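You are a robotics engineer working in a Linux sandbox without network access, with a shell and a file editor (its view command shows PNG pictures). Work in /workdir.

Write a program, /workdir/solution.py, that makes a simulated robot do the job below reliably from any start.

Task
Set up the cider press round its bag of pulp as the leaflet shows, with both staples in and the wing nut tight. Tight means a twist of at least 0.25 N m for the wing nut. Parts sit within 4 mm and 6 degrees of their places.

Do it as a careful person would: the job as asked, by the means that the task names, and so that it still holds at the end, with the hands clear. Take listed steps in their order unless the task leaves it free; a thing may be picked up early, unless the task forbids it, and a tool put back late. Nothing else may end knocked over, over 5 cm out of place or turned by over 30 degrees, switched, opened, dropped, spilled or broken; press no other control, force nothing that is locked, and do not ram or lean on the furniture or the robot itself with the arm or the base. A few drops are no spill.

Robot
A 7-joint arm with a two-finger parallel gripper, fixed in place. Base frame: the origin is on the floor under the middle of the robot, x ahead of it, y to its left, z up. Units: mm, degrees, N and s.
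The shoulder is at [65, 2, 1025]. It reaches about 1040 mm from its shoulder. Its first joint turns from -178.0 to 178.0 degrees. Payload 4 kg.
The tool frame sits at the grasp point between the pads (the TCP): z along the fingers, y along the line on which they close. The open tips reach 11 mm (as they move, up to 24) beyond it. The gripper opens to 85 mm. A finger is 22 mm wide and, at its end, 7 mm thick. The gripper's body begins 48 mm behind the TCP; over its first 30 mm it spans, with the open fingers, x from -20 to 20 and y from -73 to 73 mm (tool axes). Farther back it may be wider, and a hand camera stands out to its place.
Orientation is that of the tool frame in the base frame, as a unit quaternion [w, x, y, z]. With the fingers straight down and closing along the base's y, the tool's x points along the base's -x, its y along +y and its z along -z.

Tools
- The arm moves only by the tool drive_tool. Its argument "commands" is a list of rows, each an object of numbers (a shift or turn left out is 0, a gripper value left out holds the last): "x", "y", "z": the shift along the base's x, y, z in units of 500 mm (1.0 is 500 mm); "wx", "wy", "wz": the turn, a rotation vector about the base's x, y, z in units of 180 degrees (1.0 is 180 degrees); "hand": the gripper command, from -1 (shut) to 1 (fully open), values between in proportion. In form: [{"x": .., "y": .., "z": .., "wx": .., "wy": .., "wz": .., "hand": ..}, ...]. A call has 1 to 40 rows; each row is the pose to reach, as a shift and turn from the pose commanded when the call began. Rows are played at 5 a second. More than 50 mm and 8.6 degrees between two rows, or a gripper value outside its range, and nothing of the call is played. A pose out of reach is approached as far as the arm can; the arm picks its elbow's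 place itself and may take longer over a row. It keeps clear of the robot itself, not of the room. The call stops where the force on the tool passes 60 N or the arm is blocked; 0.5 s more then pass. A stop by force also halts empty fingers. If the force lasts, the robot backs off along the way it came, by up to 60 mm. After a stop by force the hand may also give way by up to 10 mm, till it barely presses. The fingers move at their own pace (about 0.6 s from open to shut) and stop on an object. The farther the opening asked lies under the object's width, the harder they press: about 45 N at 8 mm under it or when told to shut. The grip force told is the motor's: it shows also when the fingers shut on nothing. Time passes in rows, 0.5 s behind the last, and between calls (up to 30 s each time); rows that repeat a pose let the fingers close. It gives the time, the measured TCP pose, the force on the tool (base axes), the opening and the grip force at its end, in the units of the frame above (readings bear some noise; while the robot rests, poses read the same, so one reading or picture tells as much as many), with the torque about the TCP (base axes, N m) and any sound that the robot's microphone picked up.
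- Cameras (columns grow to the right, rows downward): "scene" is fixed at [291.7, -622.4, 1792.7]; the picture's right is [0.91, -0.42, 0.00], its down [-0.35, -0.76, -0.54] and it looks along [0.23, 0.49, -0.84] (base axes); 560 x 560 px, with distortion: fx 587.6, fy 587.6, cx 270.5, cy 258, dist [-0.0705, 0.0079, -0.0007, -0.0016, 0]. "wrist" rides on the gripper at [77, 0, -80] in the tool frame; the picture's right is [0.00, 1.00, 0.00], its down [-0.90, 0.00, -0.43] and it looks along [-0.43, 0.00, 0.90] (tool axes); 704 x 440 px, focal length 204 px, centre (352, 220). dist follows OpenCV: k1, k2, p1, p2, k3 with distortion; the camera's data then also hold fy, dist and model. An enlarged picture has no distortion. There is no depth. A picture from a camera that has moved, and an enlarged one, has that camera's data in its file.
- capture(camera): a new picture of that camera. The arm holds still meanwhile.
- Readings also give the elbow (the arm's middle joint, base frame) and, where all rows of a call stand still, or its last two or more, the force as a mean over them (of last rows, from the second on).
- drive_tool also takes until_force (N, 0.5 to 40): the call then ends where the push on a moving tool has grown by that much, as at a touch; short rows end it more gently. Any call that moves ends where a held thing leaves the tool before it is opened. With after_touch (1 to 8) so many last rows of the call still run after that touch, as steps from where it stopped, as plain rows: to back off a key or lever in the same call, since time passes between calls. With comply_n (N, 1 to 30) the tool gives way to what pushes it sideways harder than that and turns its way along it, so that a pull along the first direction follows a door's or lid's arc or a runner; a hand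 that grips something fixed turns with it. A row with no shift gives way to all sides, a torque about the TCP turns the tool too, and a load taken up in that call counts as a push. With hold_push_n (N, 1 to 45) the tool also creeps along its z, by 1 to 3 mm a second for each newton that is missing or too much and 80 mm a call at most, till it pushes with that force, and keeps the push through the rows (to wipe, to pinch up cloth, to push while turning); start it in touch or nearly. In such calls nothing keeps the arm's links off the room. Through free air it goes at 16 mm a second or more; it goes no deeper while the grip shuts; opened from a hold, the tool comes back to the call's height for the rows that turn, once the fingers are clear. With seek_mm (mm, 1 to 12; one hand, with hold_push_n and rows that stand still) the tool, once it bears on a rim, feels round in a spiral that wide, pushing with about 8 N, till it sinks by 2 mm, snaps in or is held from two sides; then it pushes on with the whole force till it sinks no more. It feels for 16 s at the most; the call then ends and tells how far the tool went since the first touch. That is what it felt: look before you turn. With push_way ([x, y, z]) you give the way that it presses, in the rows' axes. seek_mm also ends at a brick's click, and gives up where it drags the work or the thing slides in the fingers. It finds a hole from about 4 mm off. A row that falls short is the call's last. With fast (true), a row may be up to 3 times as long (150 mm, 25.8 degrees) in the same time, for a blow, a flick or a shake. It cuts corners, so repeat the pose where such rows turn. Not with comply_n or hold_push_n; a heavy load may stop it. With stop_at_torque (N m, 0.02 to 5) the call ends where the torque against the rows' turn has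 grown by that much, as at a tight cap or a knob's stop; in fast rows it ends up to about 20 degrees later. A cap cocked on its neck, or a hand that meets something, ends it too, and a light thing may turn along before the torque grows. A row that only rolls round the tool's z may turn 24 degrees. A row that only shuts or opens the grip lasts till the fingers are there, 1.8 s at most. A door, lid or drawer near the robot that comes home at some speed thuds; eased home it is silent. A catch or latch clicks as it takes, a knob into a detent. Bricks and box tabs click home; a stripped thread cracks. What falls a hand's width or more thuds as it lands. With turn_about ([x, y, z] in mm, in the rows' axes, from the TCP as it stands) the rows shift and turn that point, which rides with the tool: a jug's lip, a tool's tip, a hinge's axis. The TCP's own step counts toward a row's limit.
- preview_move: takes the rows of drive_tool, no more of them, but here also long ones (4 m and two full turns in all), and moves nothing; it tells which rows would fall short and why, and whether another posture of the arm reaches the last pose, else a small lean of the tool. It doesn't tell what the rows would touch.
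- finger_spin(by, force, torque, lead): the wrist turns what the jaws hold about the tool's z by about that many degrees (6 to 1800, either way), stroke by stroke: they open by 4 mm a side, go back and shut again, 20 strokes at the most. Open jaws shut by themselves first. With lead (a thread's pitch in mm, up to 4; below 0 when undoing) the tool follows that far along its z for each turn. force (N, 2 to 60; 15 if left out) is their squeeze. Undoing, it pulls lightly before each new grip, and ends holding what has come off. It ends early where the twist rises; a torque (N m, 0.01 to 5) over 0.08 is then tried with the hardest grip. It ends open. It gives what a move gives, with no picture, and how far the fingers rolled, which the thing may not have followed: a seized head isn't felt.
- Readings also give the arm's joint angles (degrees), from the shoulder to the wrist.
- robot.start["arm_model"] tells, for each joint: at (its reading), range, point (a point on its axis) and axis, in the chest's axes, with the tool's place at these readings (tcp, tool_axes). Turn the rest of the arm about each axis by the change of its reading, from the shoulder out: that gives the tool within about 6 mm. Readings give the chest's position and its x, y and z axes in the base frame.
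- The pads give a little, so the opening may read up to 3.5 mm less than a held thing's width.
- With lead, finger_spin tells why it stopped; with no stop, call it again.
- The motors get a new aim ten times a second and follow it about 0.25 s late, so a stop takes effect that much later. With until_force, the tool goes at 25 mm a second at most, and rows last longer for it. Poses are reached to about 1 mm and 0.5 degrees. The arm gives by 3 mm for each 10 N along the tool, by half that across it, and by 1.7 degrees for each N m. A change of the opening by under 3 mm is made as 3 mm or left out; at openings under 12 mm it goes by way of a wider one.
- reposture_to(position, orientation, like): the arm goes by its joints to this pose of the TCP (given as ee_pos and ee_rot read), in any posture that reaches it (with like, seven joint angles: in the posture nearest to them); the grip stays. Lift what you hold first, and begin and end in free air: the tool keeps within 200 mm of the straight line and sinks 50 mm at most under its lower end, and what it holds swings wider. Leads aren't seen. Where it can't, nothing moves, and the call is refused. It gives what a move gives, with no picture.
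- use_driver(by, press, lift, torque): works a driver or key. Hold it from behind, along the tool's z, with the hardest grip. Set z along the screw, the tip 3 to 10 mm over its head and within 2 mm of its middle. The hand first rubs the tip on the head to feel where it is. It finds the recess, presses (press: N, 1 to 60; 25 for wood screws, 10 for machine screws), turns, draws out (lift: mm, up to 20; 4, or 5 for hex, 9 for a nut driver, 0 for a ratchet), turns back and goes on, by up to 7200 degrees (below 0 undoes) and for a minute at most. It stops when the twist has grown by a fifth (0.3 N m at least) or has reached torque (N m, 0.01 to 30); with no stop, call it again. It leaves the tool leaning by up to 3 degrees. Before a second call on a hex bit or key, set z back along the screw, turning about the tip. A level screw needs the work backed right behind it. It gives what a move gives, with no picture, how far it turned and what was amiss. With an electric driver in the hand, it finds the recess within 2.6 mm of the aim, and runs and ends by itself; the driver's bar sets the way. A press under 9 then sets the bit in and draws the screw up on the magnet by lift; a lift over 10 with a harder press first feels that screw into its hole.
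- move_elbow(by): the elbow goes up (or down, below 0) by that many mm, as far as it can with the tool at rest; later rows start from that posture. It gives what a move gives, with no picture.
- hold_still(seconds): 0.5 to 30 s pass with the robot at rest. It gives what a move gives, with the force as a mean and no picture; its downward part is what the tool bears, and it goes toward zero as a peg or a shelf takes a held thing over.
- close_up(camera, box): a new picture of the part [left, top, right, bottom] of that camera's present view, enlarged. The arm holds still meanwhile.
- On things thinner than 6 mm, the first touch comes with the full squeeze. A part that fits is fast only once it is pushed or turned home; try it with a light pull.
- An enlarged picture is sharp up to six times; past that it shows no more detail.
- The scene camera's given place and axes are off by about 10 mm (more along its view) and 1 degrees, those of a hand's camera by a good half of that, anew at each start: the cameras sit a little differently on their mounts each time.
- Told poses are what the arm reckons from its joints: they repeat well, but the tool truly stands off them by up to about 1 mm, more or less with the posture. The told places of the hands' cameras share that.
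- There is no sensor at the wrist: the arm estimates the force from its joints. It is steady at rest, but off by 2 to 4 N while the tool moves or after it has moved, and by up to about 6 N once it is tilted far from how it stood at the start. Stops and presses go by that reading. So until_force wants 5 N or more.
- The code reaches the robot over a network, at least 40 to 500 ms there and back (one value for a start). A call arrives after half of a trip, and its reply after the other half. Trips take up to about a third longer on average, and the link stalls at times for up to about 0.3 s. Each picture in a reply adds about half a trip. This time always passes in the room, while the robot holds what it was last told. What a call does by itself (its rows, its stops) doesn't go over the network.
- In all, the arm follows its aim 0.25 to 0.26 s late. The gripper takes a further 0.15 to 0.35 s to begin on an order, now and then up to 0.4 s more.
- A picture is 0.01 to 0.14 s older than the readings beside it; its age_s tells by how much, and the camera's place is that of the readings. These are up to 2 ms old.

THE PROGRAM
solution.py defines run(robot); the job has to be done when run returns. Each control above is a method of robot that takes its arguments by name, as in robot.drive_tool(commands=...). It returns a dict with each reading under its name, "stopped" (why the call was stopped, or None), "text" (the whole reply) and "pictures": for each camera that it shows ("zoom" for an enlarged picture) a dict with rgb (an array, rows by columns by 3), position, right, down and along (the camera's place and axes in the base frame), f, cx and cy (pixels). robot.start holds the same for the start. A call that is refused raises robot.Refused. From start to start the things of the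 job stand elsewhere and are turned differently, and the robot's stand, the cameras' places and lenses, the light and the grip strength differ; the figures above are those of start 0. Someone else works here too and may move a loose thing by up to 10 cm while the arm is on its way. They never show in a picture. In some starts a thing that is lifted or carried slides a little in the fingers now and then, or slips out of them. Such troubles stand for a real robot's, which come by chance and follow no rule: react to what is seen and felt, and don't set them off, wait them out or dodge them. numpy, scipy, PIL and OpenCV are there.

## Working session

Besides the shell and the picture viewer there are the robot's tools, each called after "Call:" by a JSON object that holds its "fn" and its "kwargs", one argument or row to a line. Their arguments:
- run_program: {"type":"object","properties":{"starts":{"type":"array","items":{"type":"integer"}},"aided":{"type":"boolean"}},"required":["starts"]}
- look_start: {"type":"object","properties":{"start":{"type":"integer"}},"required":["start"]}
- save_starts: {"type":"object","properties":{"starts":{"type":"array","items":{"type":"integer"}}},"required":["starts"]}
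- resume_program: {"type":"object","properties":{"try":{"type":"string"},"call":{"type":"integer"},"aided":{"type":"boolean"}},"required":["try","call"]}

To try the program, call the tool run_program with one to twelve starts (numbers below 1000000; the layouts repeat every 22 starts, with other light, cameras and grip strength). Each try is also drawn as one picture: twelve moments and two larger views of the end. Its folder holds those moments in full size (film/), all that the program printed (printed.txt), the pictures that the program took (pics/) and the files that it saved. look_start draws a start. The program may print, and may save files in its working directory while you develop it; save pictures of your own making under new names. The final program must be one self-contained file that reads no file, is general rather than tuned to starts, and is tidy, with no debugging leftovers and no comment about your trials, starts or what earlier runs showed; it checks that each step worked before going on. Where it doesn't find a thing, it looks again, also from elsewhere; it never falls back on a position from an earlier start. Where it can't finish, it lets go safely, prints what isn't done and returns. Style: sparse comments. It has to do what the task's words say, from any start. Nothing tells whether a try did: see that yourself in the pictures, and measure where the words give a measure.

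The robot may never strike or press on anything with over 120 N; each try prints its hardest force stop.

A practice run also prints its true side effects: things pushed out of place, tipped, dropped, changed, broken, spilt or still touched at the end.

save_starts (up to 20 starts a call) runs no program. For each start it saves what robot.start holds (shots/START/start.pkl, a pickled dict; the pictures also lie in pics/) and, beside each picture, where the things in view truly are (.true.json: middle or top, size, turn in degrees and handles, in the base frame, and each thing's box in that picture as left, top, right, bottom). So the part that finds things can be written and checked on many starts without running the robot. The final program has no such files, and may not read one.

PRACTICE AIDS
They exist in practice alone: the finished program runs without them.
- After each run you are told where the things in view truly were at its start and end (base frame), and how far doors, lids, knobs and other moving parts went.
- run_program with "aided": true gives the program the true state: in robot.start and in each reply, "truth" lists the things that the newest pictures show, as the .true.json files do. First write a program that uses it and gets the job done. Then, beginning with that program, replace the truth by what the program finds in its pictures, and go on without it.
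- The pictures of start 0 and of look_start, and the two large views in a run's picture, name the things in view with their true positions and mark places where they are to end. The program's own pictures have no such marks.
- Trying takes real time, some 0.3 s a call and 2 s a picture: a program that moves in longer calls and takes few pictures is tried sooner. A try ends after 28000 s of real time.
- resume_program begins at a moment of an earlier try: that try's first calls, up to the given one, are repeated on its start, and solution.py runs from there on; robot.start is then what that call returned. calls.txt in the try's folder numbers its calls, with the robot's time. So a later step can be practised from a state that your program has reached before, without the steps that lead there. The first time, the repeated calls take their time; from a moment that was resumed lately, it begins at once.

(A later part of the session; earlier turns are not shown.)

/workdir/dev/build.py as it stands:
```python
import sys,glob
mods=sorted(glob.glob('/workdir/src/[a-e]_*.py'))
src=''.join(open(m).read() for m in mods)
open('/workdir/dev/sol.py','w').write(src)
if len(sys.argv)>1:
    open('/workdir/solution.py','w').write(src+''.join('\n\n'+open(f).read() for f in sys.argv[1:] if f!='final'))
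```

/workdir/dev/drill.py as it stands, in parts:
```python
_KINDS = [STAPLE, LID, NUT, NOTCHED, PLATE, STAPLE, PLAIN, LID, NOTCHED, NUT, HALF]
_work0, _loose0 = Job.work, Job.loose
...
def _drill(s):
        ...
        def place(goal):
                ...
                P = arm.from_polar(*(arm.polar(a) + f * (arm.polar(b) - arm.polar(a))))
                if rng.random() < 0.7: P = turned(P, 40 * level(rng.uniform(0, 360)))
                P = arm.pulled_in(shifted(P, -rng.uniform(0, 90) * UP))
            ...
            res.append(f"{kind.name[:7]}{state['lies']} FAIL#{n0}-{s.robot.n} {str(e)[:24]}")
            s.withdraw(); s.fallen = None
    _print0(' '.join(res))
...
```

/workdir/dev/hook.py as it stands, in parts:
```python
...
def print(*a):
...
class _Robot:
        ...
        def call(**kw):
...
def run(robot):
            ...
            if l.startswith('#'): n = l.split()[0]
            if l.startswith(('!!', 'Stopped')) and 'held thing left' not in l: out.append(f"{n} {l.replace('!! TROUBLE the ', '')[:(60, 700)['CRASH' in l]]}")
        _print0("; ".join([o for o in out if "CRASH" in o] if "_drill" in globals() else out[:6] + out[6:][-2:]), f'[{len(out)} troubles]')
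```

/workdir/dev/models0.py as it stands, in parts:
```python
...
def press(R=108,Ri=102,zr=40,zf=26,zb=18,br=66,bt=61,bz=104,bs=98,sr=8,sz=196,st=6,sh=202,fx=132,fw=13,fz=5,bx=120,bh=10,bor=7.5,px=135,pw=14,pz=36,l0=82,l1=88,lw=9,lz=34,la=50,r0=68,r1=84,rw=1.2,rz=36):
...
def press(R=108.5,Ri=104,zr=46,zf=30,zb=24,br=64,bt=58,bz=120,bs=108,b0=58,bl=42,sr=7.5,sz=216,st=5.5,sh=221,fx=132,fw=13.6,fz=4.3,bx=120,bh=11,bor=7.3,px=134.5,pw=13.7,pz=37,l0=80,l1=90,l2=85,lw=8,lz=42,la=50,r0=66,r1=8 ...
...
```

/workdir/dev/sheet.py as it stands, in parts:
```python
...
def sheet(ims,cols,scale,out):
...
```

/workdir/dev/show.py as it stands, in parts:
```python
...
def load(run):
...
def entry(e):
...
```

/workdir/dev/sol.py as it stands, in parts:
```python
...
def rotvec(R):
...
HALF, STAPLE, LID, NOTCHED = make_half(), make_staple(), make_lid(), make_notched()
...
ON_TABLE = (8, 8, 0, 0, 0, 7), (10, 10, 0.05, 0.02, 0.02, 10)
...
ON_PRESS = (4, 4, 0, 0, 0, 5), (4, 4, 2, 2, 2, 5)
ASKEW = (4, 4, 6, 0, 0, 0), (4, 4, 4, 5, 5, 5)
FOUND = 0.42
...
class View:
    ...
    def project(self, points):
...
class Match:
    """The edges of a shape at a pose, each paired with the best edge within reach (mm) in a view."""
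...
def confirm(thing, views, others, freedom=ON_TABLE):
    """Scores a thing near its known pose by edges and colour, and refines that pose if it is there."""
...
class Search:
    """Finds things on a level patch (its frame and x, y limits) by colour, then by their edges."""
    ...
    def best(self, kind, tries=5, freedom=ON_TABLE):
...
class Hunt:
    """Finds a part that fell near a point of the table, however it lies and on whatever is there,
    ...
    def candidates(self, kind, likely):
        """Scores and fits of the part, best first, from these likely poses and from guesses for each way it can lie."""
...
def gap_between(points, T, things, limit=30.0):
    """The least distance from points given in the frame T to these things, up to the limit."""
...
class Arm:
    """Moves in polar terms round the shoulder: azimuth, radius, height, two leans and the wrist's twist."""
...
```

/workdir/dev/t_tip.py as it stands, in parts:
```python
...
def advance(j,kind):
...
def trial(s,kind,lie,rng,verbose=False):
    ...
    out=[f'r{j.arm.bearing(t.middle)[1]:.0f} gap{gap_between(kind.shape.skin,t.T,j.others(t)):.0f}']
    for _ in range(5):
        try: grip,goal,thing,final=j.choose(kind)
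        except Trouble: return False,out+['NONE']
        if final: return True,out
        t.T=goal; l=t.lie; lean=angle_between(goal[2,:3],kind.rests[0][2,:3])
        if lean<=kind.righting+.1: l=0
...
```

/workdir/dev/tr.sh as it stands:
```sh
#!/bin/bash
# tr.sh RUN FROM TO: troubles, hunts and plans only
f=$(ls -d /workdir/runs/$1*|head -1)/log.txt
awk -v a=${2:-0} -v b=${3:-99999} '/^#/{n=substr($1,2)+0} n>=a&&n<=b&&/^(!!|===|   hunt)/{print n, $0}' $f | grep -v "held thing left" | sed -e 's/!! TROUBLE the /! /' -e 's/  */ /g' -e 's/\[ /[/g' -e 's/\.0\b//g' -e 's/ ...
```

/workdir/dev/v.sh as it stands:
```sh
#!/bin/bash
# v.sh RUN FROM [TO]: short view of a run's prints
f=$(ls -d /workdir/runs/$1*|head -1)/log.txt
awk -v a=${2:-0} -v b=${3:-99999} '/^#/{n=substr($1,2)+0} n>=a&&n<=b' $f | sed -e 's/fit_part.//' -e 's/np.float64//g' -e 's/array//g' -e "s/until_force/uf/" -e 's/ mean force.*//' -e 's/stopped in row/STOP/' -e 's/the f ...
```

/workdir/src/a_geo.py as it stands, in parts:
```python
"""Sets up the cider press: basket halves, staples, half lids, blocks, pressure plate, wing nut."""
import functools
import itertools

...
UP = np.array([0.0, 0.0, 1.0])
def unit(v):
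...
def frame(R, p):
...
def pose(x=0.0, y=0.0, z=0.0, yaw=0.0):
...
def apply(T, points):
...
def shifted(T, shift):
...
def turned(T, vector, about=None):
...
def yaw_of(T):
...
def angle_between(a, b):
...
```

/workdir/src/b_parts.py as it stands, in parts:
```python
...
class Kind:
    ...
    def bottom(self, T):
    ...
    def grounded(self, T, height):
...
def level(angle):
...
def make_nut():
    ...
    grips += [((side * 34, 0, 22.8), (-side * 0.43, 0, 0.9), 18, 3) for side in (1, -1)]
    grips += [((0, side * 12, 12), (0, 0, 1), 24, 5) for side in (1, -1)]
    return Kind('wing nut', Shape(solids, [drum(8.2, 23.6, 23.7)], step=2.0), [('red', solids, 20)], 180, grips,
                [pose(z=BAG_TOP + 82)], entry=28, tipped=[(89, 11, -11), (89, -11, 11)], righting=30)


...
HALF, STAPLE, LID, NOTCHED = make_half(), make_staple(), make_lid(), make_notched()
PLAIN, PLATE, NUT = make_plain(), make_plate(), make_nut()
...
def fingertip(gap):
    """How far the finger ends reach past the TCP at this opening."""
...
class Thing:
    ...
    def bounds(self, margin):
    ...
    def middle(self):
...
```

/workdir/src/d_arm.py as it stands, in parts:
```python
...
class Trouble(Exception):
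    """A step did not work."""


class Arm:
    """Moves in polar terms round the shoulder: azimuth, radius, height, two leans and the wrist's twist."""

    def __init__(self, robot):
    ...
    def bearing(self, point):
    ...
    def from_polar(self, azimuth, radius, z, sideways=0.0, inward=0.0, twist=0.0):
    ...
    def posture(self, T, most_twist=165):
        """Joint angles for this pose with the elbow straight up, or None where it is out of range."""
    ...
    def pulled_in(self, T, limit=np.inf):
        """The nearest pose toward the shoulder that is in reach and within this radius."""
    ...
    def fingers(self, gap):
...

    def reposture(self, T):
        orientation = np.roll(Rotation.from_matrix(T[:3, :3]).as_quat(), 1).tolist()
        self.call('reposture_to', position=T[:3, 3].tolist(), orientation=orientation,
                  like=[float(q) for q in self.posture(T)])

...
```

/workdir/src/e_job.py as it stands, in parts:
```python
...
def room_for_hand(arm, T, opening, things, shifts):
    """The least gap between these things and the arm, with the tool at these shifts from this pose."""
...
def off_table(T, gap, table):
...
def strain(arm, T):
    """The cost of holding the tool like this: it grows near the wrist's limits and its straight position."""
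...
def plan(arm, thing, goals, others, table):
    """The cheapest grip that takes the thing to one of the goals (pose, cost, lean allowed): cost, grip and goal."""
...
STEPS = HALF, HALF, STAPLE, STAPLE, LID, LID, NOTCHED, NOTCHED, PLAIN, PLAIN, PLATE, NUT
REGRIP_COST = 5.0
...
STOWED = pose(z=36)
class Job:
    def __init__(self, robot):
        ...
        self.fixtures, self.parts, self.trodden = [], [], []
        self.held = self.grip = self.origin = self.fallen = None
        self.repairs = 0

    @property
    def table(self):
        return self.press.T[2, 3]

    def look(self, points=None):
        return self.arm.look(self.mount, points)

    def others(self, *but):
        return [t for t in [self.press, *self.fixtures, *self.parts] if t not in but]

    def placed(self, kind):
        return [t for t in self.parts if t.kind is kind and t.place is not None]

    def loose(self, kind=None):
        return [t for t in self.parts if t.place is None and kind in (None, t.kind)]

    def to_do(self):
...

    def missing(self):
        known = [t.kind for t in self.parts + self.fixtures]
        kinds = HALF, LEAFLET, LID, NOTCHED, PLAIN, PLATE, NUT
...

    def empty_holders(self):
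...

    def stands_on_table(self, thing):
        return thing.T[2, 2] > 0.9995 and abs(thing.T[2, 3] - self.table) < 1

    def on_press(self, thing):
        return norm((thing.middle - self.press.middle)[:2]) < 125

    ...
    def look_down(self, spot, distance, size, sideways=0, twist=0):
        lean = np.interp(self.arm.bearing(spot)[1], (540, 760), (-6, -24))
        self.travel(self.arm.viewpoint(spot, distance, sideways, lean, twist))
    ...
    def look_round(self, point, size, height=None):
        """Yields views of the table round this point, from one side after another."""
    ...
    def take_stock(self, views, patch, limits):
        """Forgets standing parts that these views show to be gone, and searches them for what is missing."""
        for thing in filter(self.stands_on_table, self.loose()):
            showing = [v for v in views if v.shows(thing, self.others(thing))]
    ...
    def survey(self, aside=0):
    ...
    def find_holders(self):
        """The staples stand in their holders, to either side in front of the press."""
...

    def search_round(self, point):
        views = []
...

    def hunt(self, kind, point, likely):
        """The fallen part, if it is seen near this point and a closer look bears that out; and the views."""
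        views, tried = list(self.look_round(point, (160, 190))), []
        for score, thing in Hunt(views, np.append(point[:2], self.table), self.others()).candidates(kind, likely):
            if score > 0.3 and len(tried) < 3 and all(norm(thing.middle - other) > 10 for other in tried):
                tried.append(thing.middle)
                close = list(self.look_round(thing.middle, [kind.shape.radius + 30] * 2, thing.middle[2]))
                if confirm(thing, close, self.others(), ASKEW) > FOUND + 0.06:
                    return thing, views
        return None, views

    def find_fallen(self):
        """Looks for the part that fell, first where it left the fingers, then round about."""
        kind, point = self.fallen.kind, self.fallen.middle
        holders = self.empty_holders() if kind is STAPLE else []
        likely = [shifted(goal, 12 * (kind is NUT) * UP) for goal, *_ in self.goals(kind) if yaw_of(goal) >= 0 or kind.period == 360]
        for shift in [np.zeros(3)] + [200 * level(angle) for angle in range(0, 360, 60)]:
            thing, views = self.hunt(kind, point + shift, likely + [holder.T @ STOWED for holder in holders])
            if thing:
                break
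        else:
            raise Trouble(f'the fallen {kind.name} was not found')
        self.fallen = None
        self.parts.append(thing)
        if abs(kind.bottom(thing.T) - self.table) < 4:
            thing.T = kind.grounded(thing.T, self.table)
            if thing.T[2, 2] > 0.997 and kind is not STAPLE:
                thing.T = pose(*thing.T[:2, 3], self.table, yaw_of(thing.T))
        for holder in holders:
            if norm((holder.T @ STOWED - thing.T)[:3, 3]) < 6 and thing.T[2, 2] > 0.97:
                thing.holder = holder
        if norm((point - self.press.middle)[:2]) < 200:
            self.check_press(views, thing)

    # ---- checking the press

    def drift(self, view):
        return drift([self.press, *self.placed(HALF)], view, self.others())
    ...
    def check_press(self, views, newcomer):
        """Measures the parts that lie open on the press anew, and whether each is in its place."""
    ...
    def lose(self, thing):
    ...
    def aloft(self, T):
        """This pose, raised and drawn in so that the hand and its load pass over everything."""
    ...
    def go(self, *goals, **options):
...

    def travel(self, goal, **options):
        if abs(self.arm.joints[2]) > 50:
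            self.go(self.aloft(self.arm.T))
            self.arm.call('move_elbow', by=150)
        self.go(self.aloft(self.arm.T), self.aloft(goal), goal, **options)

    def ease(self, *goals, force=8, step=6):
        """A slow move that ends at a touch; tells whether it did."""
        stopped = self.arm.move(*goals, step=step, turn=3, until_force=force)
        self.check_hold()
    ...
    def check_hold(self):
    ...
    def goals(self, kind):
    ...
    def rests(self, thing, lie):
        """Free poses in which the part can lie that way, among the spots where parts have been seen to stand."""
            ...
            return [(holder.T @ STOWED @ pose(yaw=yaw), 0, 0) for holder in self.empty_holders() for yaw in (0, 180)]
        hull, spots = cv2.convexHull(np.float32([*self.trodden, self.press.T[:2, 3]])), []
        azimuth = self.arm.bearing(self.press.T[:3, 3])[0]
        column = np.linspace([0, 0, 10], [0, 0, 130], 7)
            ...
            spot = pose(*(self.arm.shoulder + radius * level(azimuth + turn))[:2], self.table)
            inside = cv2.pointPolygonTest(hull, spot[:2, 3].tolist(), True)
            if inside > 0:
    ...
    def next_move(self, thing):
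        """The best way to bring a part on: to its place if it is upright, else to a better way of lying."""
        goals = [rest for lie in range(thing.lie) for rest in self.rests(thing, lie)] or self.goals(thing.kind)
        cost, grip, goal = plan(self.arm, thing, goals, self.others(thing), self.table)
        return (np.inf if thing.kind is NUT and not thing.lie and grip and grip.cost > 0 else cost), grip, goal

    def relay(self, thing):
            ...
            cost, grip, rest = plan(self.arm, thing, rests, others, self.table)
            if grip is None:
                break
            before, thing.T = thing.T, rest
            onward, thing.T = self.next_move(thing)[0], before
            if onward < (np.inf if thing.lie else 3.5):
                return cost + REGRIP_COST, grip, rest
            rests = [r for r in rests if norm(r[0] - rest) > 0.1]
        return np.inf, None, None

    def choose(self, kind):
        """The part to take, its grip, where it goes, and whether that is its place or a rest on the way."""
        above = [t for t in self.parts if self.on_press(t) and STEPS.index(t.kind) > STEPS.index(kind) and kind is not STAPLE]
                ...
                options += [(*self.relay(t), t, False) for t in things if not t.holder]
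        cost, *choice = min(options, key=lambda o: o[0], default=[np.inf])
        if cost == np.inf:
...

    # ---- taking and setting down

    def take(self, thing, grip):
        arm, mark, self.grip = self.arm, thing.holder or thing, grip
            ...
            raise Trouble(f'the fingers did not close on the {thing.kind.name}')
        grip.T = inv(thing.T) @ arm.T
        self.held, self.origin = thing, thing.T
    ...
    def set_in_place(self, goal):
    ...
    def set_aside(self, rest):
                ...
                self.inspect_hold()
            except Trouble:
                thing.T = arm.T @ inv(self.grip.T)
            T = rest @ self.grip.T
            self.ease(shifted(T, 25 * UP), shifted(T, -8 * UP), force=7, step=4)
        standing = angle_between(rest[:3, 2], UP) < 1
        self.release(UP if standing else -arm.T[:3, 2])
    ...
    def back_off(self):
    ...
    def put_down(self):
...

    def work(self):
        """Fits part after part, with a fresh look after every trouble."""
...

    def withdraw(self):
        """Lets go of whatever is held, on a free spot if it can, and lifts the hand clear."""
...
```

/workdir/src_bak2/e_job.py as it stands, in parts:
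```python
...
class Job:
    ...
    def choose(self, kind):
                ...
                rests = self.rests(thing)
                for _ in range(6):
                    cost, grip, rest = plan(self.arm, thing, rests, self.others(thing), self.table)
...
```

```bash
cd /workdir/dev; f() { W=200 ./v.sh $1 $2 $3 | grep -v -e drift -e "pic" -e hunt\ | sed -e 's/work\///' -e 's/ F\[[^]]*\] M\[[^]]*\]//' -e 's/^\(#[0-9]*\) t[0-9]* .*\(look_down\|take\|set_aside\)/\1 \2/'; echo; }; f 018_start0 294 300;  f 018_start0 478 484; f 018_start0 592 597; W=175 ./tr.sh 018_start6 0 800 | awk '{k=$2$3$4$5$6} k!=p{print} {p=k}' | head -40
```

```text
#294 look_down/travel/go/go n2 p[348.3 14.1 1023.7] gap 44.0 gf 0.0 q[105 -52 68 110 29 83 48] 
#295 look_down/travel n0 {'by': 150} p[348.7 14.1 1023.9] gap 44.0 gf 0.1 q[97 -16 102 110 -5 74 98] 
#296 look_down/travel/go/go n23 p[233.2 233.2 1024.6] gap 44.0 gf 0.0 q[175 -16 95 110 28 81 -105] out of reach, approached as far as the a
!! TROUBLE the arm fell short of its goal
#297 t769 back_off n4 p[233.3 233.2 1024.6] gap 44.0 gf 0.0 q[175 -16 95 110 28 81 -104] 
#298 look_down/travel/go/go n2 p[233.3 233.2 1024.6] gap 44.0 gf 0.1 q[175 -16 95 110 28 81 -104] 
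#299 look_down/travel n0 {'by': 150} p[233.3 233.2 1024.6] gap 44.0 gf 0.0 q[175 -16 95 110 28 81 -104] out of reach, approached as f
#300 look_down/travel/go/go n12 p[453.5 135.9 1052. ] gap 44.0 gf 0.1 q[144 -44 78 95 47 90 -47] 

#478 look_down/travel/go/go n14 p[499.9 2.6 1024.2] gap 27.6 gf 0.0 q[122 -39 106 88 17 76 64] 
#480 look_down/travel/go/go n2 p[499.9 2.7 1024.2] gap 27.6 gf 0.2 q[122 -39 106 88 17 76 64] 
#481 look_down/travel n0 {'by': 150} p[500.3 2.7 1024.3] gap 27.6 gf 0.0 q[147 -23 156 87 -11 76 92] out of reach, approached as fa
#482 look_down/travel/go/go n22 p[433.7 231.7 1023.8] gap 27.6 gf 0.2 q[175 -46 92 88 55 101 -106] out of reach, approached as far as the
!! TROUBLE the arm fell short of its goal
#483 t1144 back_off n4 p[433.6 231.7 1023.7] gap 27.6 gf 0.1 q[175 -46 92 88 55 101 -106] 
#484 look_down/travel/go/go n2 p[433.6 231.7 1023.6] gap 27.6 gf 0.2 q[175 -46 92 88 55 101 -106] 

#592 t1352 withdraw/rise/go/go n2 p[433.7 231.7 1022.7] gap 27.6 gf 0.1 q[175 -45 94 89 54 100 -106] 
=== DRILL plain block
 plan plain block [684.5 322.2 751.8] cost 1.12 (([-33., 0., 34.]), 42, ([28.6, 674.2, 773.8, 0. , -0. , -29.8]), ([-2.8, 523.7, 931.9, -0. , 0.1, 2.7])) 0.2s
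#593 take/travel/go/go n2 p[433.7 231.7 1022.7] gap 27.6 gf 0.1 q[175 -45 94 89 54 100 -106] 
#594 take/travel n0 {'by': 150} p[433.7 231.7 1022.7] gap 27.6 gf 0.0 q[175 -45 94 89 54 100 -106] out of reach, approached as far as the arm can: row 1
#595 take/travel/go/go n16 p[440.3 233.7 1022.1] gap 41.6 gf 0.1 q[175 -46 94 88 55 100 -104] out of reach, approached as far as the arm can: row 2 (row
!! TROUBLE the arm fell short of its goal
#596 t1357 back_off n4 p[440.4 233.8 1022.3] gap 41.6 gf 0.1 q[175 -46 94 88 55 100 -104] 
#597 look_down/travel/go/go n2 p[440.4 233.8 1022.3] gap 41.6 gf 0.0 q[175 -46 94 88 55 100 -104] 

28 === DRILL staple
37 ! staple left the fingers
45 hunt staple 0.24 [517 210 771] lie 1; 0.17 [373 183 747] lie 1; 0.12 [538 220 766] lie 0 2s TRUE [([447, -280, 772], -90, 0), ([335, 196, 4], 60, 90)]
53 hunt staple 0.34 [573 223 774] lie 0; 0.21 [576 213 747] lie 1; 0.21 [714 -33 855] lie 0 2s TRUE [([447, -280, 772], -90, 0), ([335, 196, 4], 60, 90)]
65 hunt staple 0.33 [513 262 768] lie 1; 0.31 [526 239 768] lie 1; 0.25 [528 248 766] lie 1 2s TRUE [([447, -280, 772], -90, 0), ([335, 196, 4], 60, 90)]
85 hunt staple 0.22 [216 207 747] lie 1; 0.21 [253 164 746] lie 1; 0.09 [357 398 744] lie 1 2s TRUE [([447, -280, 772], -90, 0), ([335, 196, 4], 60, 90)]
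91 hunt staple 0.41 [103 27 767] lie 0; 0.18 [179 -31 745] lie 1; 0.17 [190 149 742] lie 1 2s TRUE [([447, -280, 772], -90, 0), ([335, 196, 4], 60, 90)]
93 ! arm fell short of its goal
100 hunt staple 0.30 [518 210 769] lie 1; 0.26 [519 219 772] lie 1; 0.19 [309 40 745] lie 1 2s TRUE [([447, -280, 772], -90, 0), ([335, 196, 4], 60, 90)]
114 hunt staple 0.34 [572 219 777] lie 0; 0.25 [713 -33 851] lie 0; 0.21 [576 216 774] lie 0 2s TRUE [([447, -280, 772], -90, 0), ([335, 196, 4], 60, 90)]
126 hunt staple 0.29 [512 261 768] lie 1; 0.26 [526 239 769] lie 1; 0.26 [561 195 768] lie 0 2s TRUE [([447, -280, 772], -90, 0), ([335, 196, 4], 60, 90)]
132 hunt staple 0.23 [215 208 745] lie 1; 0.20 [250 158 749] lie 1; 0.12 [344 398 768] lie 0 2s TRUE [([447, -280, 772], -90, 0), ([335, 196, 4], 60, 90)]
138 hunt staple 0.17 [140 209 763] lie 0; 0.16 [448 80 773] lie 0; 0.16 [179 -31 745] lie 1 2s TRUE [([447, -280, 772], -90, 0), ([335, 196, 4], 60, 90)]
144 hunt staple 0.23 [366 -25 770] lie 0; 0.23 [208 -117 745] lie 1; 0.18 [366 42 773] lie 0 2s TRUE [([447, -280, 772], -90, 0), ([335, 196, 4], 60, 90)]
156 hunt staple 0.22 [448 80 773] lie 0; 0.17 [655 -100 870] lie 0; 0.16 [475 -100 870] lie 0 3s TRUE [([447, -280, 772], -90, 0), ([335, 196, 4], 60, 90)]
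156 ! fallen staple was not found
169 hunt staple 0.22 [523 223 766] lie 1; 0.21 [489 1 777] lie 0; 0.15 [334 72 774] lie 0 2s TRUE [([447, -280, 772], -90, 0), ([335, 196, 4], 60, 90)]
180 ! arm fell short of its goal
193 hunt staple 0.27 [519 215 775] lie 1; 0.21 [503 217 781] lie 0; 0.14 [537 219 770] lie 0 2s TRUE [([447, -280, 772], -90, 0), ([335, 196, 4], 60, 90)]
204 ! arm fell short of its goal
217 hunt staple 0.26 [519 218 777] lie 1; 0.26 [488 3 782] lie 0; 0.15 [536 215 771] lie 0 2s TRUE [([447, -280, 772], -90, 0), ([335, 196, 4], 60, 90)]
228 ! arm fell short of its goal
241 hunt staple 0.25 [501 215 790] lie 0; 0.23 [521 220 762] lie 1; 0.19 [307 33 747] lie 1 2s TRUE [([447, -280, 772], -90, 0), ([335, 196, 4], 60, 90)]
252 ! arm fell short of its goal
265 hunt staple 0.21 [518 220 760] lie 1; 0.19 [499 223 800] lie 0; 0.19 [536 226 766] lie 0 2s TRUE [([447, -280, 772], -90, 0), ([335, 196, 4], 60, 90)]
276 ! arm fell short of its goal
289 hunt staple 0.20 [499 212 789] lie 0; 0.20 [487 4 776] lie 0; 0.19 [520 225 759] lie 1 2s TRUE [([447, -280, 772], -90, 0), ([335, 196, 4], 60, 90)]
300 ! arm fell short of its goal
313 hunt staple 0.26 [519 219 775] lie 1; 0.17 [329 43 749] lie 1; 0.16 [536 214 770] lie 0 2s TRUE [([447, -280, 772], -90, 0), ([335, 196, 4], 60, 90)]
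324 ! arm fell short of its goal
337 hunt staple 0.26 [523 221 766] lie 1; 0.19 [337 69 768] lie 0; 0.19 [536 222 765] lie 0 2s TRUE [([447, -280, 772], -90, 0), ([335, 196, 4], 60, 90)]
348 ! arm fell short of its goal
350 === DRILL half lid
361 ! half lid left the fingers
374 hunt half lid 0.76 [514 -450 769] lie 1; 0.65 [522 -434 769] lie 1; 0.17 [598 -406 767] lie 2 7s TRUE [([606, -407, 757], -87, 0), ([513, -451, 769], 63, 90)]
399 ! arm fell short of its goal
516 === DRILL wing nut
527 ! wing nut left the fingers
541 hunt wing nut 0.29 [553 -420 775] lie 2; 0.25 [560 -419 771] lie 2; 0.24 [555 -423 755] lie 1 6s TRUE [([555, -423, 756], -166, 89)]
553 hunt wing nut 0.07 [603 -407 772] lie 2; 0.06 [604 -398 783] lie 0; 0.03 [602 -408 767] lie 2 6s TRUE [([555, -423, 756], -166, 89)]
```

```bash
cd /workdir/dev; for a in "018_start0 705 713" "018_start6 536 542"; do set -- $a; ./v.sh $1 $2 $3 | grep -o "^#[0-9]* pic[0-9]*" | tr '\n' ' '; done; echo; W=200 ./v.sh 018_start6 380 400 | grep -v -e drift -e "pic" -e hunt\ | sed -e 's/work\///' -e 's/ F\[[^]]*\] M\[[^]]*\]//' | tail -12; cat sheet.py
```

```text
#706 pic167 #710 pic168 #537 pic140 #541 pic141 
 fit half lid 0.90 moved [0. -0.2 0.3] [-0. -0.1 0.1] at [513.7 -450.6 769.6] yaw 130.2 tilt 90.0
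#391 t901 take/go/go n2 p[501.7 -434.8 870.7] gap 35.1 gf 0.0 q[120 -63 135 48 40 89 1] 
#392 t905 take/ease n15 {'uf': 10} p[492.1 -430.7 800.4] gap 35.1 gf 0.0 q[118 -66 137 56 41 80 -2] 
 fit half lid 0.87 moved [-0.2 0.2 -0.9] [-0.3 -1. -0.2] at [513.4 -450.3 768.5] yaw 161.9 tilt 90.2
#394 t907 take/ease n2 {'uf': 10} p[492.3 -430.5 801.9] gap 35.1 gf 0.1 q[118 -65 136 57 41 78 -2] 
#395 t909 take n4 p[492.3 -430.5 801.7] gap 16.1 gf 38.8 q[118 -65 136 57 41 78 -2] 
#396 t911 take/go/go n8 p[491.7 -431. 862.3] gap 16.1 gf 39.0 q[118 -61 135 54 39 85 0] 
#397 t914 set_aside/travel/go/go n8 p[489.4 -427.6 1049.2] gap 16.1 gf 39.0 q[126 -56 134 23 39 113 10] 
#398 t915 set_aside/travel n0 {'by': 150} p[489.2 -427.8 1049.3] gap 16.1 gf 39.1 q[127 -55 144 23 32 112 12] out of reach, approached as far as the arm can
#399 t919 set_aside/travel/go/go n27 p[528.5 59.6 1028.3] gap 16.1 gf 38.9 q[176 -50 106 102 84 118 -53] out of reach, approached as far as the arm can: row 
!! TROUBLE the arm fell short of its goal
#400 t921 put_down/set_aside/travel/go/go n2 p[528.6 59.4 1030.4] gap 16.1 gf 38.9 q[175 -50 106 102 84 117 -52] 
import pickle,sys,cv2,numpy as np
def sheet(ims,cols,scale,out):
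    ims=[cv2.resize(i,None,fx=scale,fy=scale,interpolation=cv2.INTER_AREA) for i in ims]
    ims+= [ims[0]*0]*(-len(ims)%cols)
    cv2.imwrite(out,np.vstack([np.hstack(ims[i:i+cols]) for i in range(0,len(ims),cols)])[:,:,::-1])
if __name__=='__main__':
    P=pickle.load(open(sys.argv[1],'rb')); sheet([p[1]['rgb'] for p in P],3,0.8,'/tmp/s.png')
```

```bash
cd /workdir/dev; cat > /tmp/n.py <<'EOF'
import sys; sys.path.insert(0,'/workdir/dev')
from show import *
def one(run,ks):
    L=pickle.load(open(glob.glob(f'/workdir/runs/{run}*/log.pkl')[0],'rb')); out=[]
    for k in ks:
        L[k][0]['rgb']=cv2.imdecode(L[k][0]['rgb'],1); v,things=entry(L[k]); im=v.rgb.copy()
        for t in things:
            m=Match(t.kind.shape,t.T,v,1.0,[o for o in things if o is not t])
            for uv,met in zip(v.project(m.points),m.met): cv2.circle(im,tuple(int(round(a)) for a in uv),1,(0,255,0) if met else (255,0,255),-1)
        out.append(im)
    return out
sheet(one('018_start0',[167,169,170])+one('018_start6',[139,140,141]),3,.7,'/tmp/s.png')
EOF
python3 /tmp/n.py
```

```text
(no output)
```

View /tmp/s.png

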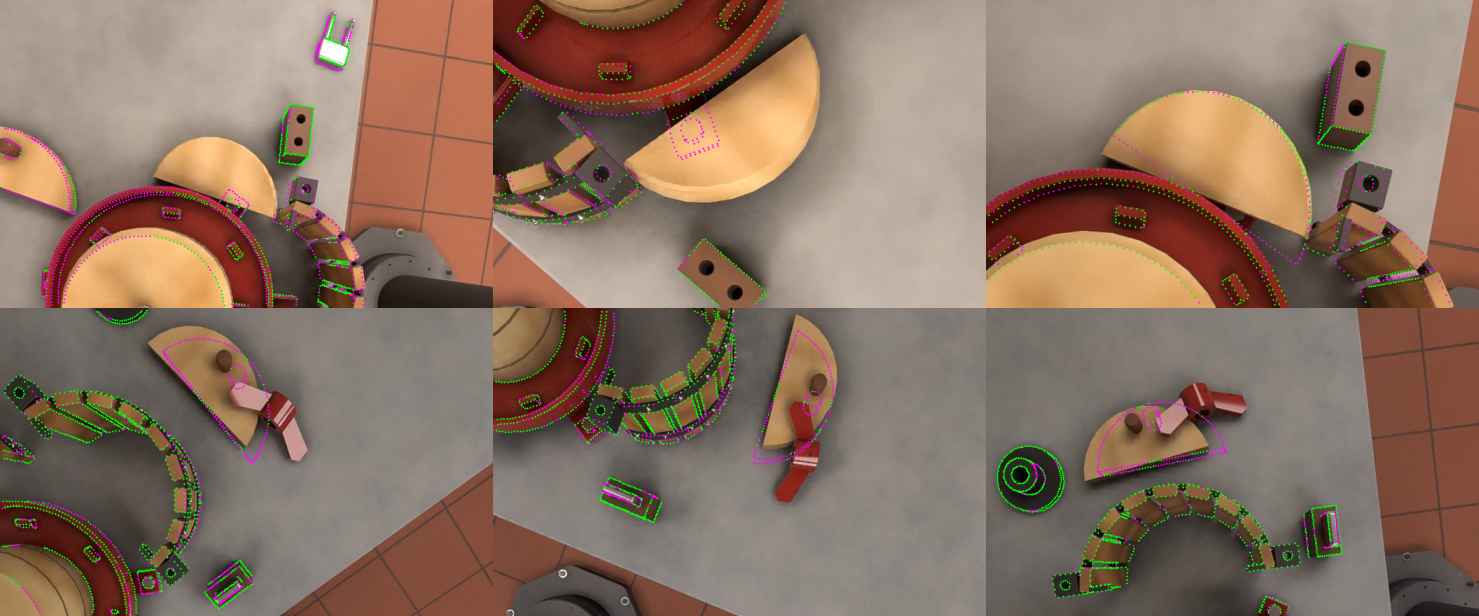

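```bash
cd /workdir; python3 - <<'EOF'
def sub(s,a,b):
    assert s.count(a)==1,(s.count(a),a); return s.replace(a,b)
def between(s,a,b,new):
    i=s.index(a); j=s.index(b,i); return s[:i]+new+s[j:]
p='src/b_parts.py'; s=open(p).read()
s=sub(s,"""    grips += [((0, side * 12, 12), (0, 0, 1), 24, 5) for side in (1, -1)]
""","")
s=s[:s.index("    @property\n    def lie(self):")]+'''    @property
    def lie(self):
        """Which of its kind's rests the thing is nearest to; 0 is upright."""
        return int(np.argmax(self.rest_axes()[..., 2].max(1)))

    def rest_axes(self):
        """For each rest, and its twin by symmetry, the direction in the room that would point up."""
        twin = [-1, -1, 1] if self.kind.period == 180 else 1
        return np.array([[rest[2, :3], rest[2, :3] * twin] for rest in self.kind.rests]) @ self.T[:3, :3].T

    def laid_flat(self, height):
        """The nearest pose in which the thing rests on a level top."""
        up = max(self.rest_axes()[self.lie], key=lambda axis: axis[2])
        return self.kind.grounded(turned(self.T, angle_between(up, UP) * unit(np.cross(up, UP)), self.middle), height)
'''
open(p,'w').write(s)

p='src/d_arm.py'; s=open(p).read()
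s=sub(s,'''    """A step did not work."""
''','''    """A step did not work."""


class DeadEnd(Trouble):
    """Trying again would not help."""
''')
s=sub(s,"like=[float(q) for q in self.posture(T)])","like=[float(q) for q in self.posture(T, 180) or self.joints])")
s=sub(s,"    def reposture(self, T):",'''    @property
    def contorted(self):
        joints = self.posture(self.T, 180)
        return joints is None or abs(self.joints - joints).max() > 48

    def reposture(self, T):''')
open(p,'w').write(s)

p='src/e_job.py'; s=open(p).read()
s=sub(s,"known = [t.kind for t in self.parts + self.fixtures]","known = [t.kind for t in (*self.parts, *self.fixtures, self.fallen) if t]")
s=between(s,"    def stands_on_table(","    def on_press(",'''    def lies_flat(self, thing):
        return abs(thing.laid_flat(self.table) - thing.T).max() < 0.5 and thing.rest_axes()[..., 2].max() > 0.9995

    def inland(self, point):
        """How far a point lies inside the part of the table on which things have been seen to stand."""
        hull = cv2.convexHull(np.float32([*self.trodden, self.press.T[:2, 3]]))
        return cv2.pointPolygonTest(hull, point[:2].tolist(), True)

''')
s=sub(s,"lean = np.interp(self.arm.bearing(spot)[1], (540, 760), (-6, -24))","lean = np.interp(self.arm.bearing(spot)[1], (230, 380, 540, 760), (14, -6, -6, -24))")
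s=sub(s,"for thing in filter(self.stands_on_table, self.loose()):","for thing in [t for t in self.loose() if t.lie == 0 and self.lies_flat(t)]:")
s=between(s,"    def search_round(self, point):","    # ---- checking the press",'''    def hunt(self, kind, point, likely):
        """The lost part, if it is seen near this point and a closer look bears that out; and the views."""
        views, tried = list(self.look_round(point, (160, 190))), []
        patch, limits = pose(*point[:2], self.table), (-170, 170, -170, 170)
        self.take_stock(views, patch, limits)
        upright = kind is not STAPLE and Search(views, patch, limits, self.others()).best(kind)[1]
        for score, thing in Hunt(views, patch[:3, 3], self.others()).candidates(kind, likely + [upright.T] if upright else likely):
            if score > 0.3 and len(tried) < 3 and all(norm(thing.middle - other) > 10 for other in tried):
                tried.append(thing.middle)
                close = list(self.look_round(thing.middle, [kind.shape.radius + 30] * 2, thing.middle[2]))
                flat = Thing(kind, thing.laid_flat(self.table))
                score, flat_score = confirm(thing, close, self.others(), ASKEW), confirm(flat, close, self.others())
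                if max(score, flat_score) > FOUND + 0.06:
                    return (flat if flat_score > score - 0.1 else thing), views
        return None, views

    def find_lost(self):
        """Looks for the part that fell or was moved, first where it was last, then round about."""
        kind, point = self.lost.kind, self.lost.middle
        holders = self.empty_holders() if kind is STAPLE else []
        likely = [shifted(goal, 12 * (kind is NUT) * UP) for goal, *_ in self.goals(kind) if yaw_of(goal) >= 0 or kind.period == 360]
        around = sorted((point + 190 * level(angle) for angle in range(0, 360, 60)), key=lambda p: -self.inland(p))
        for spot in [point, *(p for p in around if self.inland(p) > -130 and self.arm.bearing(p)[1] > 260)]:
            thing, views = self.hunt(kind, spot, likely + [holder.T @ STOWED for holder in holders])
            if thing:
                break
        else:
            raise DeadEnd(f'the {kind.name} is lost')
        self.lost = None
        self.parts.append(thing)
        for holder in holders:
            if norm((holder.T @ STOWED - thing.T)[:3, 3]) < 6 and thing.T[2, 2] > 0.97:
                thing.holder = holder
        if norm((point - self.press.middle)[:2]) < 200 or self.on_press(thing):
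            self.check_press(views, thing)

''')
s=s.replace("self.fallen","self.lost").replace("find_fallen","find_lost")
s=between(s,"    def travel(self, goal","    def ease(",'''    def travel(self, goal, **options):
        arm = self.arm
        if arm.contorted:
            self.go(arm.pulled_in(shifted(self.aloft(arm.T), 50 * UP)))
            arm.reposture(arm.pulled_in(shifted(self.aloft(goal), 50 * UP)))
            self.check_hold()
        self.go(self.aloft(arm.T), self.aloft(goal), goal, **options)

''')
s=sub(s,"hull, spots = cv2.convexHull(np.float32([*self.trodden, self.press.T[:2, 3]])), []\n        azimuth = self.arm.bearing(self.press.T[:3, 3])[0]","azimuth, spots = self.arm.bearing(self.press.T[:3, 3])[0], []")
s=sub(s,"inside = cv2.pointPolygonTest(hull, spot[:2, 3].tolist(), True)","inside = self.inland(spot[:3, 3])")
s=between(s,"        cost, *choice = min(options","    # ---- taking and setting down",'''        if not options:
            raise Trouble(f'no {kind.name} is in sight')
        return min(options, key=lambda o: o[0])[1:]

''')
s=sub(s,'''"""The part to take, its grip, where it goes, and whether that is its place or a rest on the way."""''','''"""The grip (None if there is none), the goal, the part, and whether the goal is its place or a rest on the way."""''')
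s=between(s,"    def take(self, thing, grip):","        grip.T = inv(thing.T) @ arm.T",'''    def nudge(self, thing):
        """Pushes a part that cannot be gripped where it lies toward free room, with the shut fingers."""
        arm, others, skin, pushes = self.arm, self.others(thing), thing.kind.shape.skin, []
        azimuth, height = arm.bearing(thing.middle)[0], thing.kind.bottom(thing.T)
        points = apply(thing.T, skin) - thing.middle
        for way in map(level, range(0, 360, 20)):
            rooms = [gap_between(skin, shifted(thing.T, far * way + 2 * UP), others, 45) for far in (0, 15, 35, 60)]
            end = thing.middle + 60 * way
            if min(rooms) < min(rooms[0], 3) - 1 or self.inland(end) < min(self.inland(thing.middle), 0):
                continue
            behind = thing.middle + way * ((points[abs(points @ np.cross(UP, way)) < 12] @ way).min() - 18)
            for sideways, inward, twist in itertools.product((0, 30, -30), (0, -25, -45, 25), range(-90, 90, 45)):
                R = arm.from_polar(azimuth, 0, 0, sideways, inward, twist)[:3, :3]
                T = frame(R, behind - fingertip(0) * R[:, 2])
                T = shifted(T, (2.5 - off_table(T, 0, height)) * UP)
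                cost = abs(arm.bearing(end)[1] - 540) / 4 - rooms[-1] + np.hypot(sideways, inward) / 4
                pushes.append((cost + strain(arm, T) + strain(arm, shifted(T, 75 * way)), T, way))
        for cost, T, way in sorted(pushes, key=lambda p: p[0]):
            way_in = np.outer((0, 20, 45, 80), -T[:3, 2])
            if (cost < np.inf and room_for_hand(arm, T, 0, [thing], way_in) > 1.5
                    and room_for_hand(arm, T, 0, others, [*way_in, *np.outer((25, 50, 75), way)]) > 3):
                break
        else:
            raise DeadEnd(f'the {thing.kind.name} is out of reach')
        self.travel(arm.pulled_in(shifted(T, way_in[-1])), gap=0)
        self.lose(thing)
        if not self.ease(T) or norm((T - arm.T)[:3, 3]) < 3:
            self.ease(shifted(arm.T, 75 * way), force=12)
        self.go(shifted(arm.T, 4 * UP - 6 * way), arm.pulled_in(shifted(arm.T, way_in[-1])), step=12)

    def grasp(self, thing, grip):
        """Brings the fingers round the part, looking twice on the way, and shuts them."""
        arm, mark = self.arm, thing.holder or thing
        freedom = ON_TABLE if self.lies_flat(mark) else ON_PRESS
        for near in (False, True):
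            view, before = self.look(mark.bounds(15 if near else 40)), mark.middle
            if confirm(mark, [view], self.others(mark, thing), freedom) < FOUND or near and norm(mark.middle - before) > 6:
                raise Trouble(f'the {thing.kind.name} is not where it was')
            if thing.holder:
                thing.T = mark.T @ STOWED @ pose(yaw=180 * (thing.T[:3, 0] @ mark.T[:3, 0] < 0))
            T = thing.T @ grip.T
            if not near:
                self.go(shifted(T, -70 * T[:3, 2]))
            if norm((T - arm.T)[:3, 3]) > 1.2 and self.ease(T, force=10) and norm((T - arm.T)[:3, 3]) > 3:
                raise Trouble(f'the fingers met something by the {thing.kind.name}')
        if abs(arm.fingers(0) - grip.width + 1) > 5:
            raise Trouble(f'the fingers did not close on the {thing.kind.name}')

    def take(self, thing, grip):
        arm, T, self.grip = self.arm, thing.T @ grip.T, grip
        self.travel(arm.pulled_in(shifted(T, -95 * T[:3, 2])), gap=grip.opening)
        try:
            self.grasp(thing, grip)
        except Trouble:
            self.lose(thing)
            raise
''')
s=between(s,"    def work(self):","    def withdraw(self):",'''    def advance(self, kind, failures):
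        """Makes one move toward having a part of this kind in its place."""
        goal, self.goal = self.goal, None
        if self.held and goal is not None:
            return self.set_in_place(goal)
        self.put_down()
        if self.lost:
            return self.find_lost()
        if not self.loose(kind):
            self.find_holders() if kind is STAPLE else self.survey((9, -9, 0)[failures % 3])
        grip, goal, thing, final = self.choose(kind)
        if grip is None:
            return self.nudge(thing)
        self.goal = goal if final else None
        self.take(thing, grip)
        self.set_in_place(goal) if final else self.set_aside(goal)

    def work(self):
        """Fits part after part, trying afresh after every trouble."""
        left, failures, moves = len(STEPS), 0, 0
        while self.to_do():
            if len(self.to_do()) < left:
                left, failures, moves, self.repairs = len(self.to_do()), 0, 0, 0
            if (moves := moves + 1) > 40:
                raise DeadEnd('it takes too many moves')
            try:
                self.advance(self.to_do()[0], failures)
            except Trouble as trouble:
                if isinstance(trouble, DeadEnd) or (failures := failures + 1) > 12:
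                    raise
                with contextlib.suppress(Trouble):
                    self.back_off()

''')
s=sub(s,'''            try:
                step()
            except Trouble:
                pass
''','''            with contextlib.suppress(Trouble):
                step()
''')
s=sub(s,"self.held = self.grip = self.origin = self.lost = None","self.held = self.grip = self.origin = self.goal = self.lost = None")
open(p,'w').write(s)
p='src/a_geo.py'; s=open(p).read()
s=sub(s,"import functools\n","import contextlib\nimport functools\n"); open(p,'w').write(s)

p='dev/drill.py'; s=open(p).read()
s=s.replace("find_fallen","find_lost").replace("s.fallen","s.lost")
s=s.replace("if rng.random() < 0.7: P = turned(P, 40 * level(rng.uniform(0, 360)))","P = turned(P, _TILT * rng.random() * level(rng.uniform(0, 360)))")
s=s.replace("_KINDS =","_TILT = 25\n_KINDS =")
open(p,'w').write(s)
p='dev/t_tip.py'; s=open(p).read()
s=s.replace("        if final: return True,out\n","""        if grip is None:
            class Done(Exception): pass
            def tr(*a,**k):
                raise Done(sys._getframe(1).f_locals['way'])
            j.travel=tr
            try: j.nudge(t)
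            except Done as e: t.T=shifted(t.T,60*e.args[0]); out.append('PUSH'); continue
            except Trouble: return False,out+['NOPUSH']
        if final: return True,out
""").replace("for _ in range(5):","for _ in range(6):")
open(p,'w').write(s)
EOF
cd dev; python3 build.py; export OMP_NUM_THREADS=1; timeout 560 python3 t_tip.py 24 staple nut | cut -c1-300 & timeout 560 python3 t_tip.py 10 plate lid | cut -c1-300; wait
```

```text
staple 1 22/24 2s | ok: PUSH ->1 c6 ->0 c8 ; ->1 c6 ->0 c7 ; ->1 c4 ->0 c6 ; ->1 c4 ->0 c7 ; ->0 c6 ; PUSH ->1 c10 ->0 c9 ; ->1 c4 ->0 c6 ; ->1 c6 ->0 c6  | bad: r489 gap3 NOPUSH ; r448 gap18 PUSH NOPUSH
nut 1 24/24 0s | ok: ->0(20) c3 ; ->0(20) c3 ; ->0(25) c4 ; ->0(20) c3 ; ->0(15) c4 ; ->0(15) c4 ; ->0(15) c4 ; ->0(25) c4 ; ->0(15) c4 ; ->0(20) c3 ;  | bad: 
nut 2 24/24 1s | ok: ->1 c4 ->0(15) c4 ; ->1 c4 ->0(20) c3 ; ->1 c3 ->0(20) c3 ; ->0(15) c4 ; ->1 c3 ->0(20) c3 ; ->1 c3 ->0(15) c4 ; ->1 c3 ->0(15) c4 | bad: 
plate 1 10/10 1s | ok: ->0(70) c14 ; ->0(70) c14 ; ->0(70) c14 ; ->0(70) c14 ; ->0(70) c14 ; ->0(70) c14 ; ->0(70) c14 ; ->0(70) c14 ; ->0(70) c14 ; ->0( | bad: 
lid 1 10/10 2s | ok: ->0(30) c3 ; ->0(25) c4 ; ->0(30) c3 ; ->0(25) c4 ; ->0(30) c3 ; ->0(30) c3 ; ->0(30) c3 ; ->0(25) c4 ; ->0(25) c4 ; ->0(25) c4 | bad: 
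lid 2 10/10 8s | ok: ->0(65) c14 ; ->0(65) c22 ; ->0(65) c14 ; PUSH ->0(65) c18 ; PUSH ->0(65) c18 ; ->0(65) c14 ; ->0(65) c15 ; ->0(65) c14 ; ->0(55)  | bad: 
```

```bash
cd /workdir; python3 - <<'EOF'
p='src/e_job.py'; s=open(p).read()
a="""        goals = [rest for lie in range(thing.lie) for rest in self.rests(thing, lie)] or self.goals(thing.kind)
        cost, grip, goal = plan(self.arm, thing, goals, self.others(thing), self.table)
        return (np.inf if thing.kind is NUT and not thing.lie and grip and grip.cost > 0 else cost), grip, goal
"""
assert a in s
s=s.replace(a,"""        goals = [(rest, cost + 2 * REGRIP_COST * (lie > 0), lean) for lie in range(thing.lie)
                 for rest, cost, lean in self.rests(thing, lie)]
        cost, grip, goal = plan(self.arm, thing, goals if thing.lie else self.goals(thing.kind), self.others(thing), self.table)
        if thing.kind is NUT and not thing.lie and grip and grip.cost > 0:
            return np.inf, None, None
        return cost, grip, goal
""")
open(p,'w').write(s)
EOF
cat > dev/inject.py <<'EOF'
_P = {STAPLE: 0.7, NUT: 0.7, HALF: 0.15}
_ARMED = [None]; _DROPS = {}
_grasp0, _play0 = Job.grasp, Arm.play
def _grasp(s, thing, grip):
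    _grasp0(s, thing, grip)
    if not hasattr(s, 'rng'): s.rng = np.random.default_rng(int(s.press.T[0, 3] * 1000) % 100000); _DROPS.clear()
    key = thing.kind.name, len(s.placed(thing.kind))
    _ARMED[0] = None
    if key not in _DROPS:
        _DROPS[key] = 0
        if s.rng.random() < _P.get(thing.kind, 0.35): _ARMED[0] = int(s.rng.integers(7, 30))
def _play(a, poses, gap=None, **options):
    j = _JOB[0]
    if _ARMED[0] is None or not j.held or options or gap is not None:
        return _play0(a, poses, gap, **options)
    if _ARMED[0] >= len(poses):
        _ARMED[0] -= len(poses); return _play0(a, poses)
    k, _ARMED[0] = _ARMED[0], None
    poses = (poses + poses[-1:] * 4)[:k + 4]
    rows = [dict(zip(('x', 'y', 'z', 'wx', 'wy', 'wz'), np.r_[(T[:3, 3] - a.T[:3, 3]) / 500, rotvec(T @ inv(a.T)) / 180].tolist())) for T in poses]
    rows[k]['hand'] = float(np.clip((j.grip.width + 14) / 42.5 - 1, -1, 1))
    a.call('drive_tool', commands=rows); print('!! INJECT', j.held.kind.name, 'at', a.T[:3, 3].round())
    a.stopped = 'the held thing left the tool'; return a.stopped
Job.grasp, Arm.play = _grasp, _play
EOF
cd dev; sed -i "s/if l.startswith(('!!', 'Stopped')) and 'held thing left' not in l:/if l.startswith(('!!', 'Stopped')) and 'held thing left' not in l and 'INJECT' not in l:/; s/(60, 700)/(48, 700)/" hook.py; python3 build.py hook.py inject.py
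```

```text
(no output)
```

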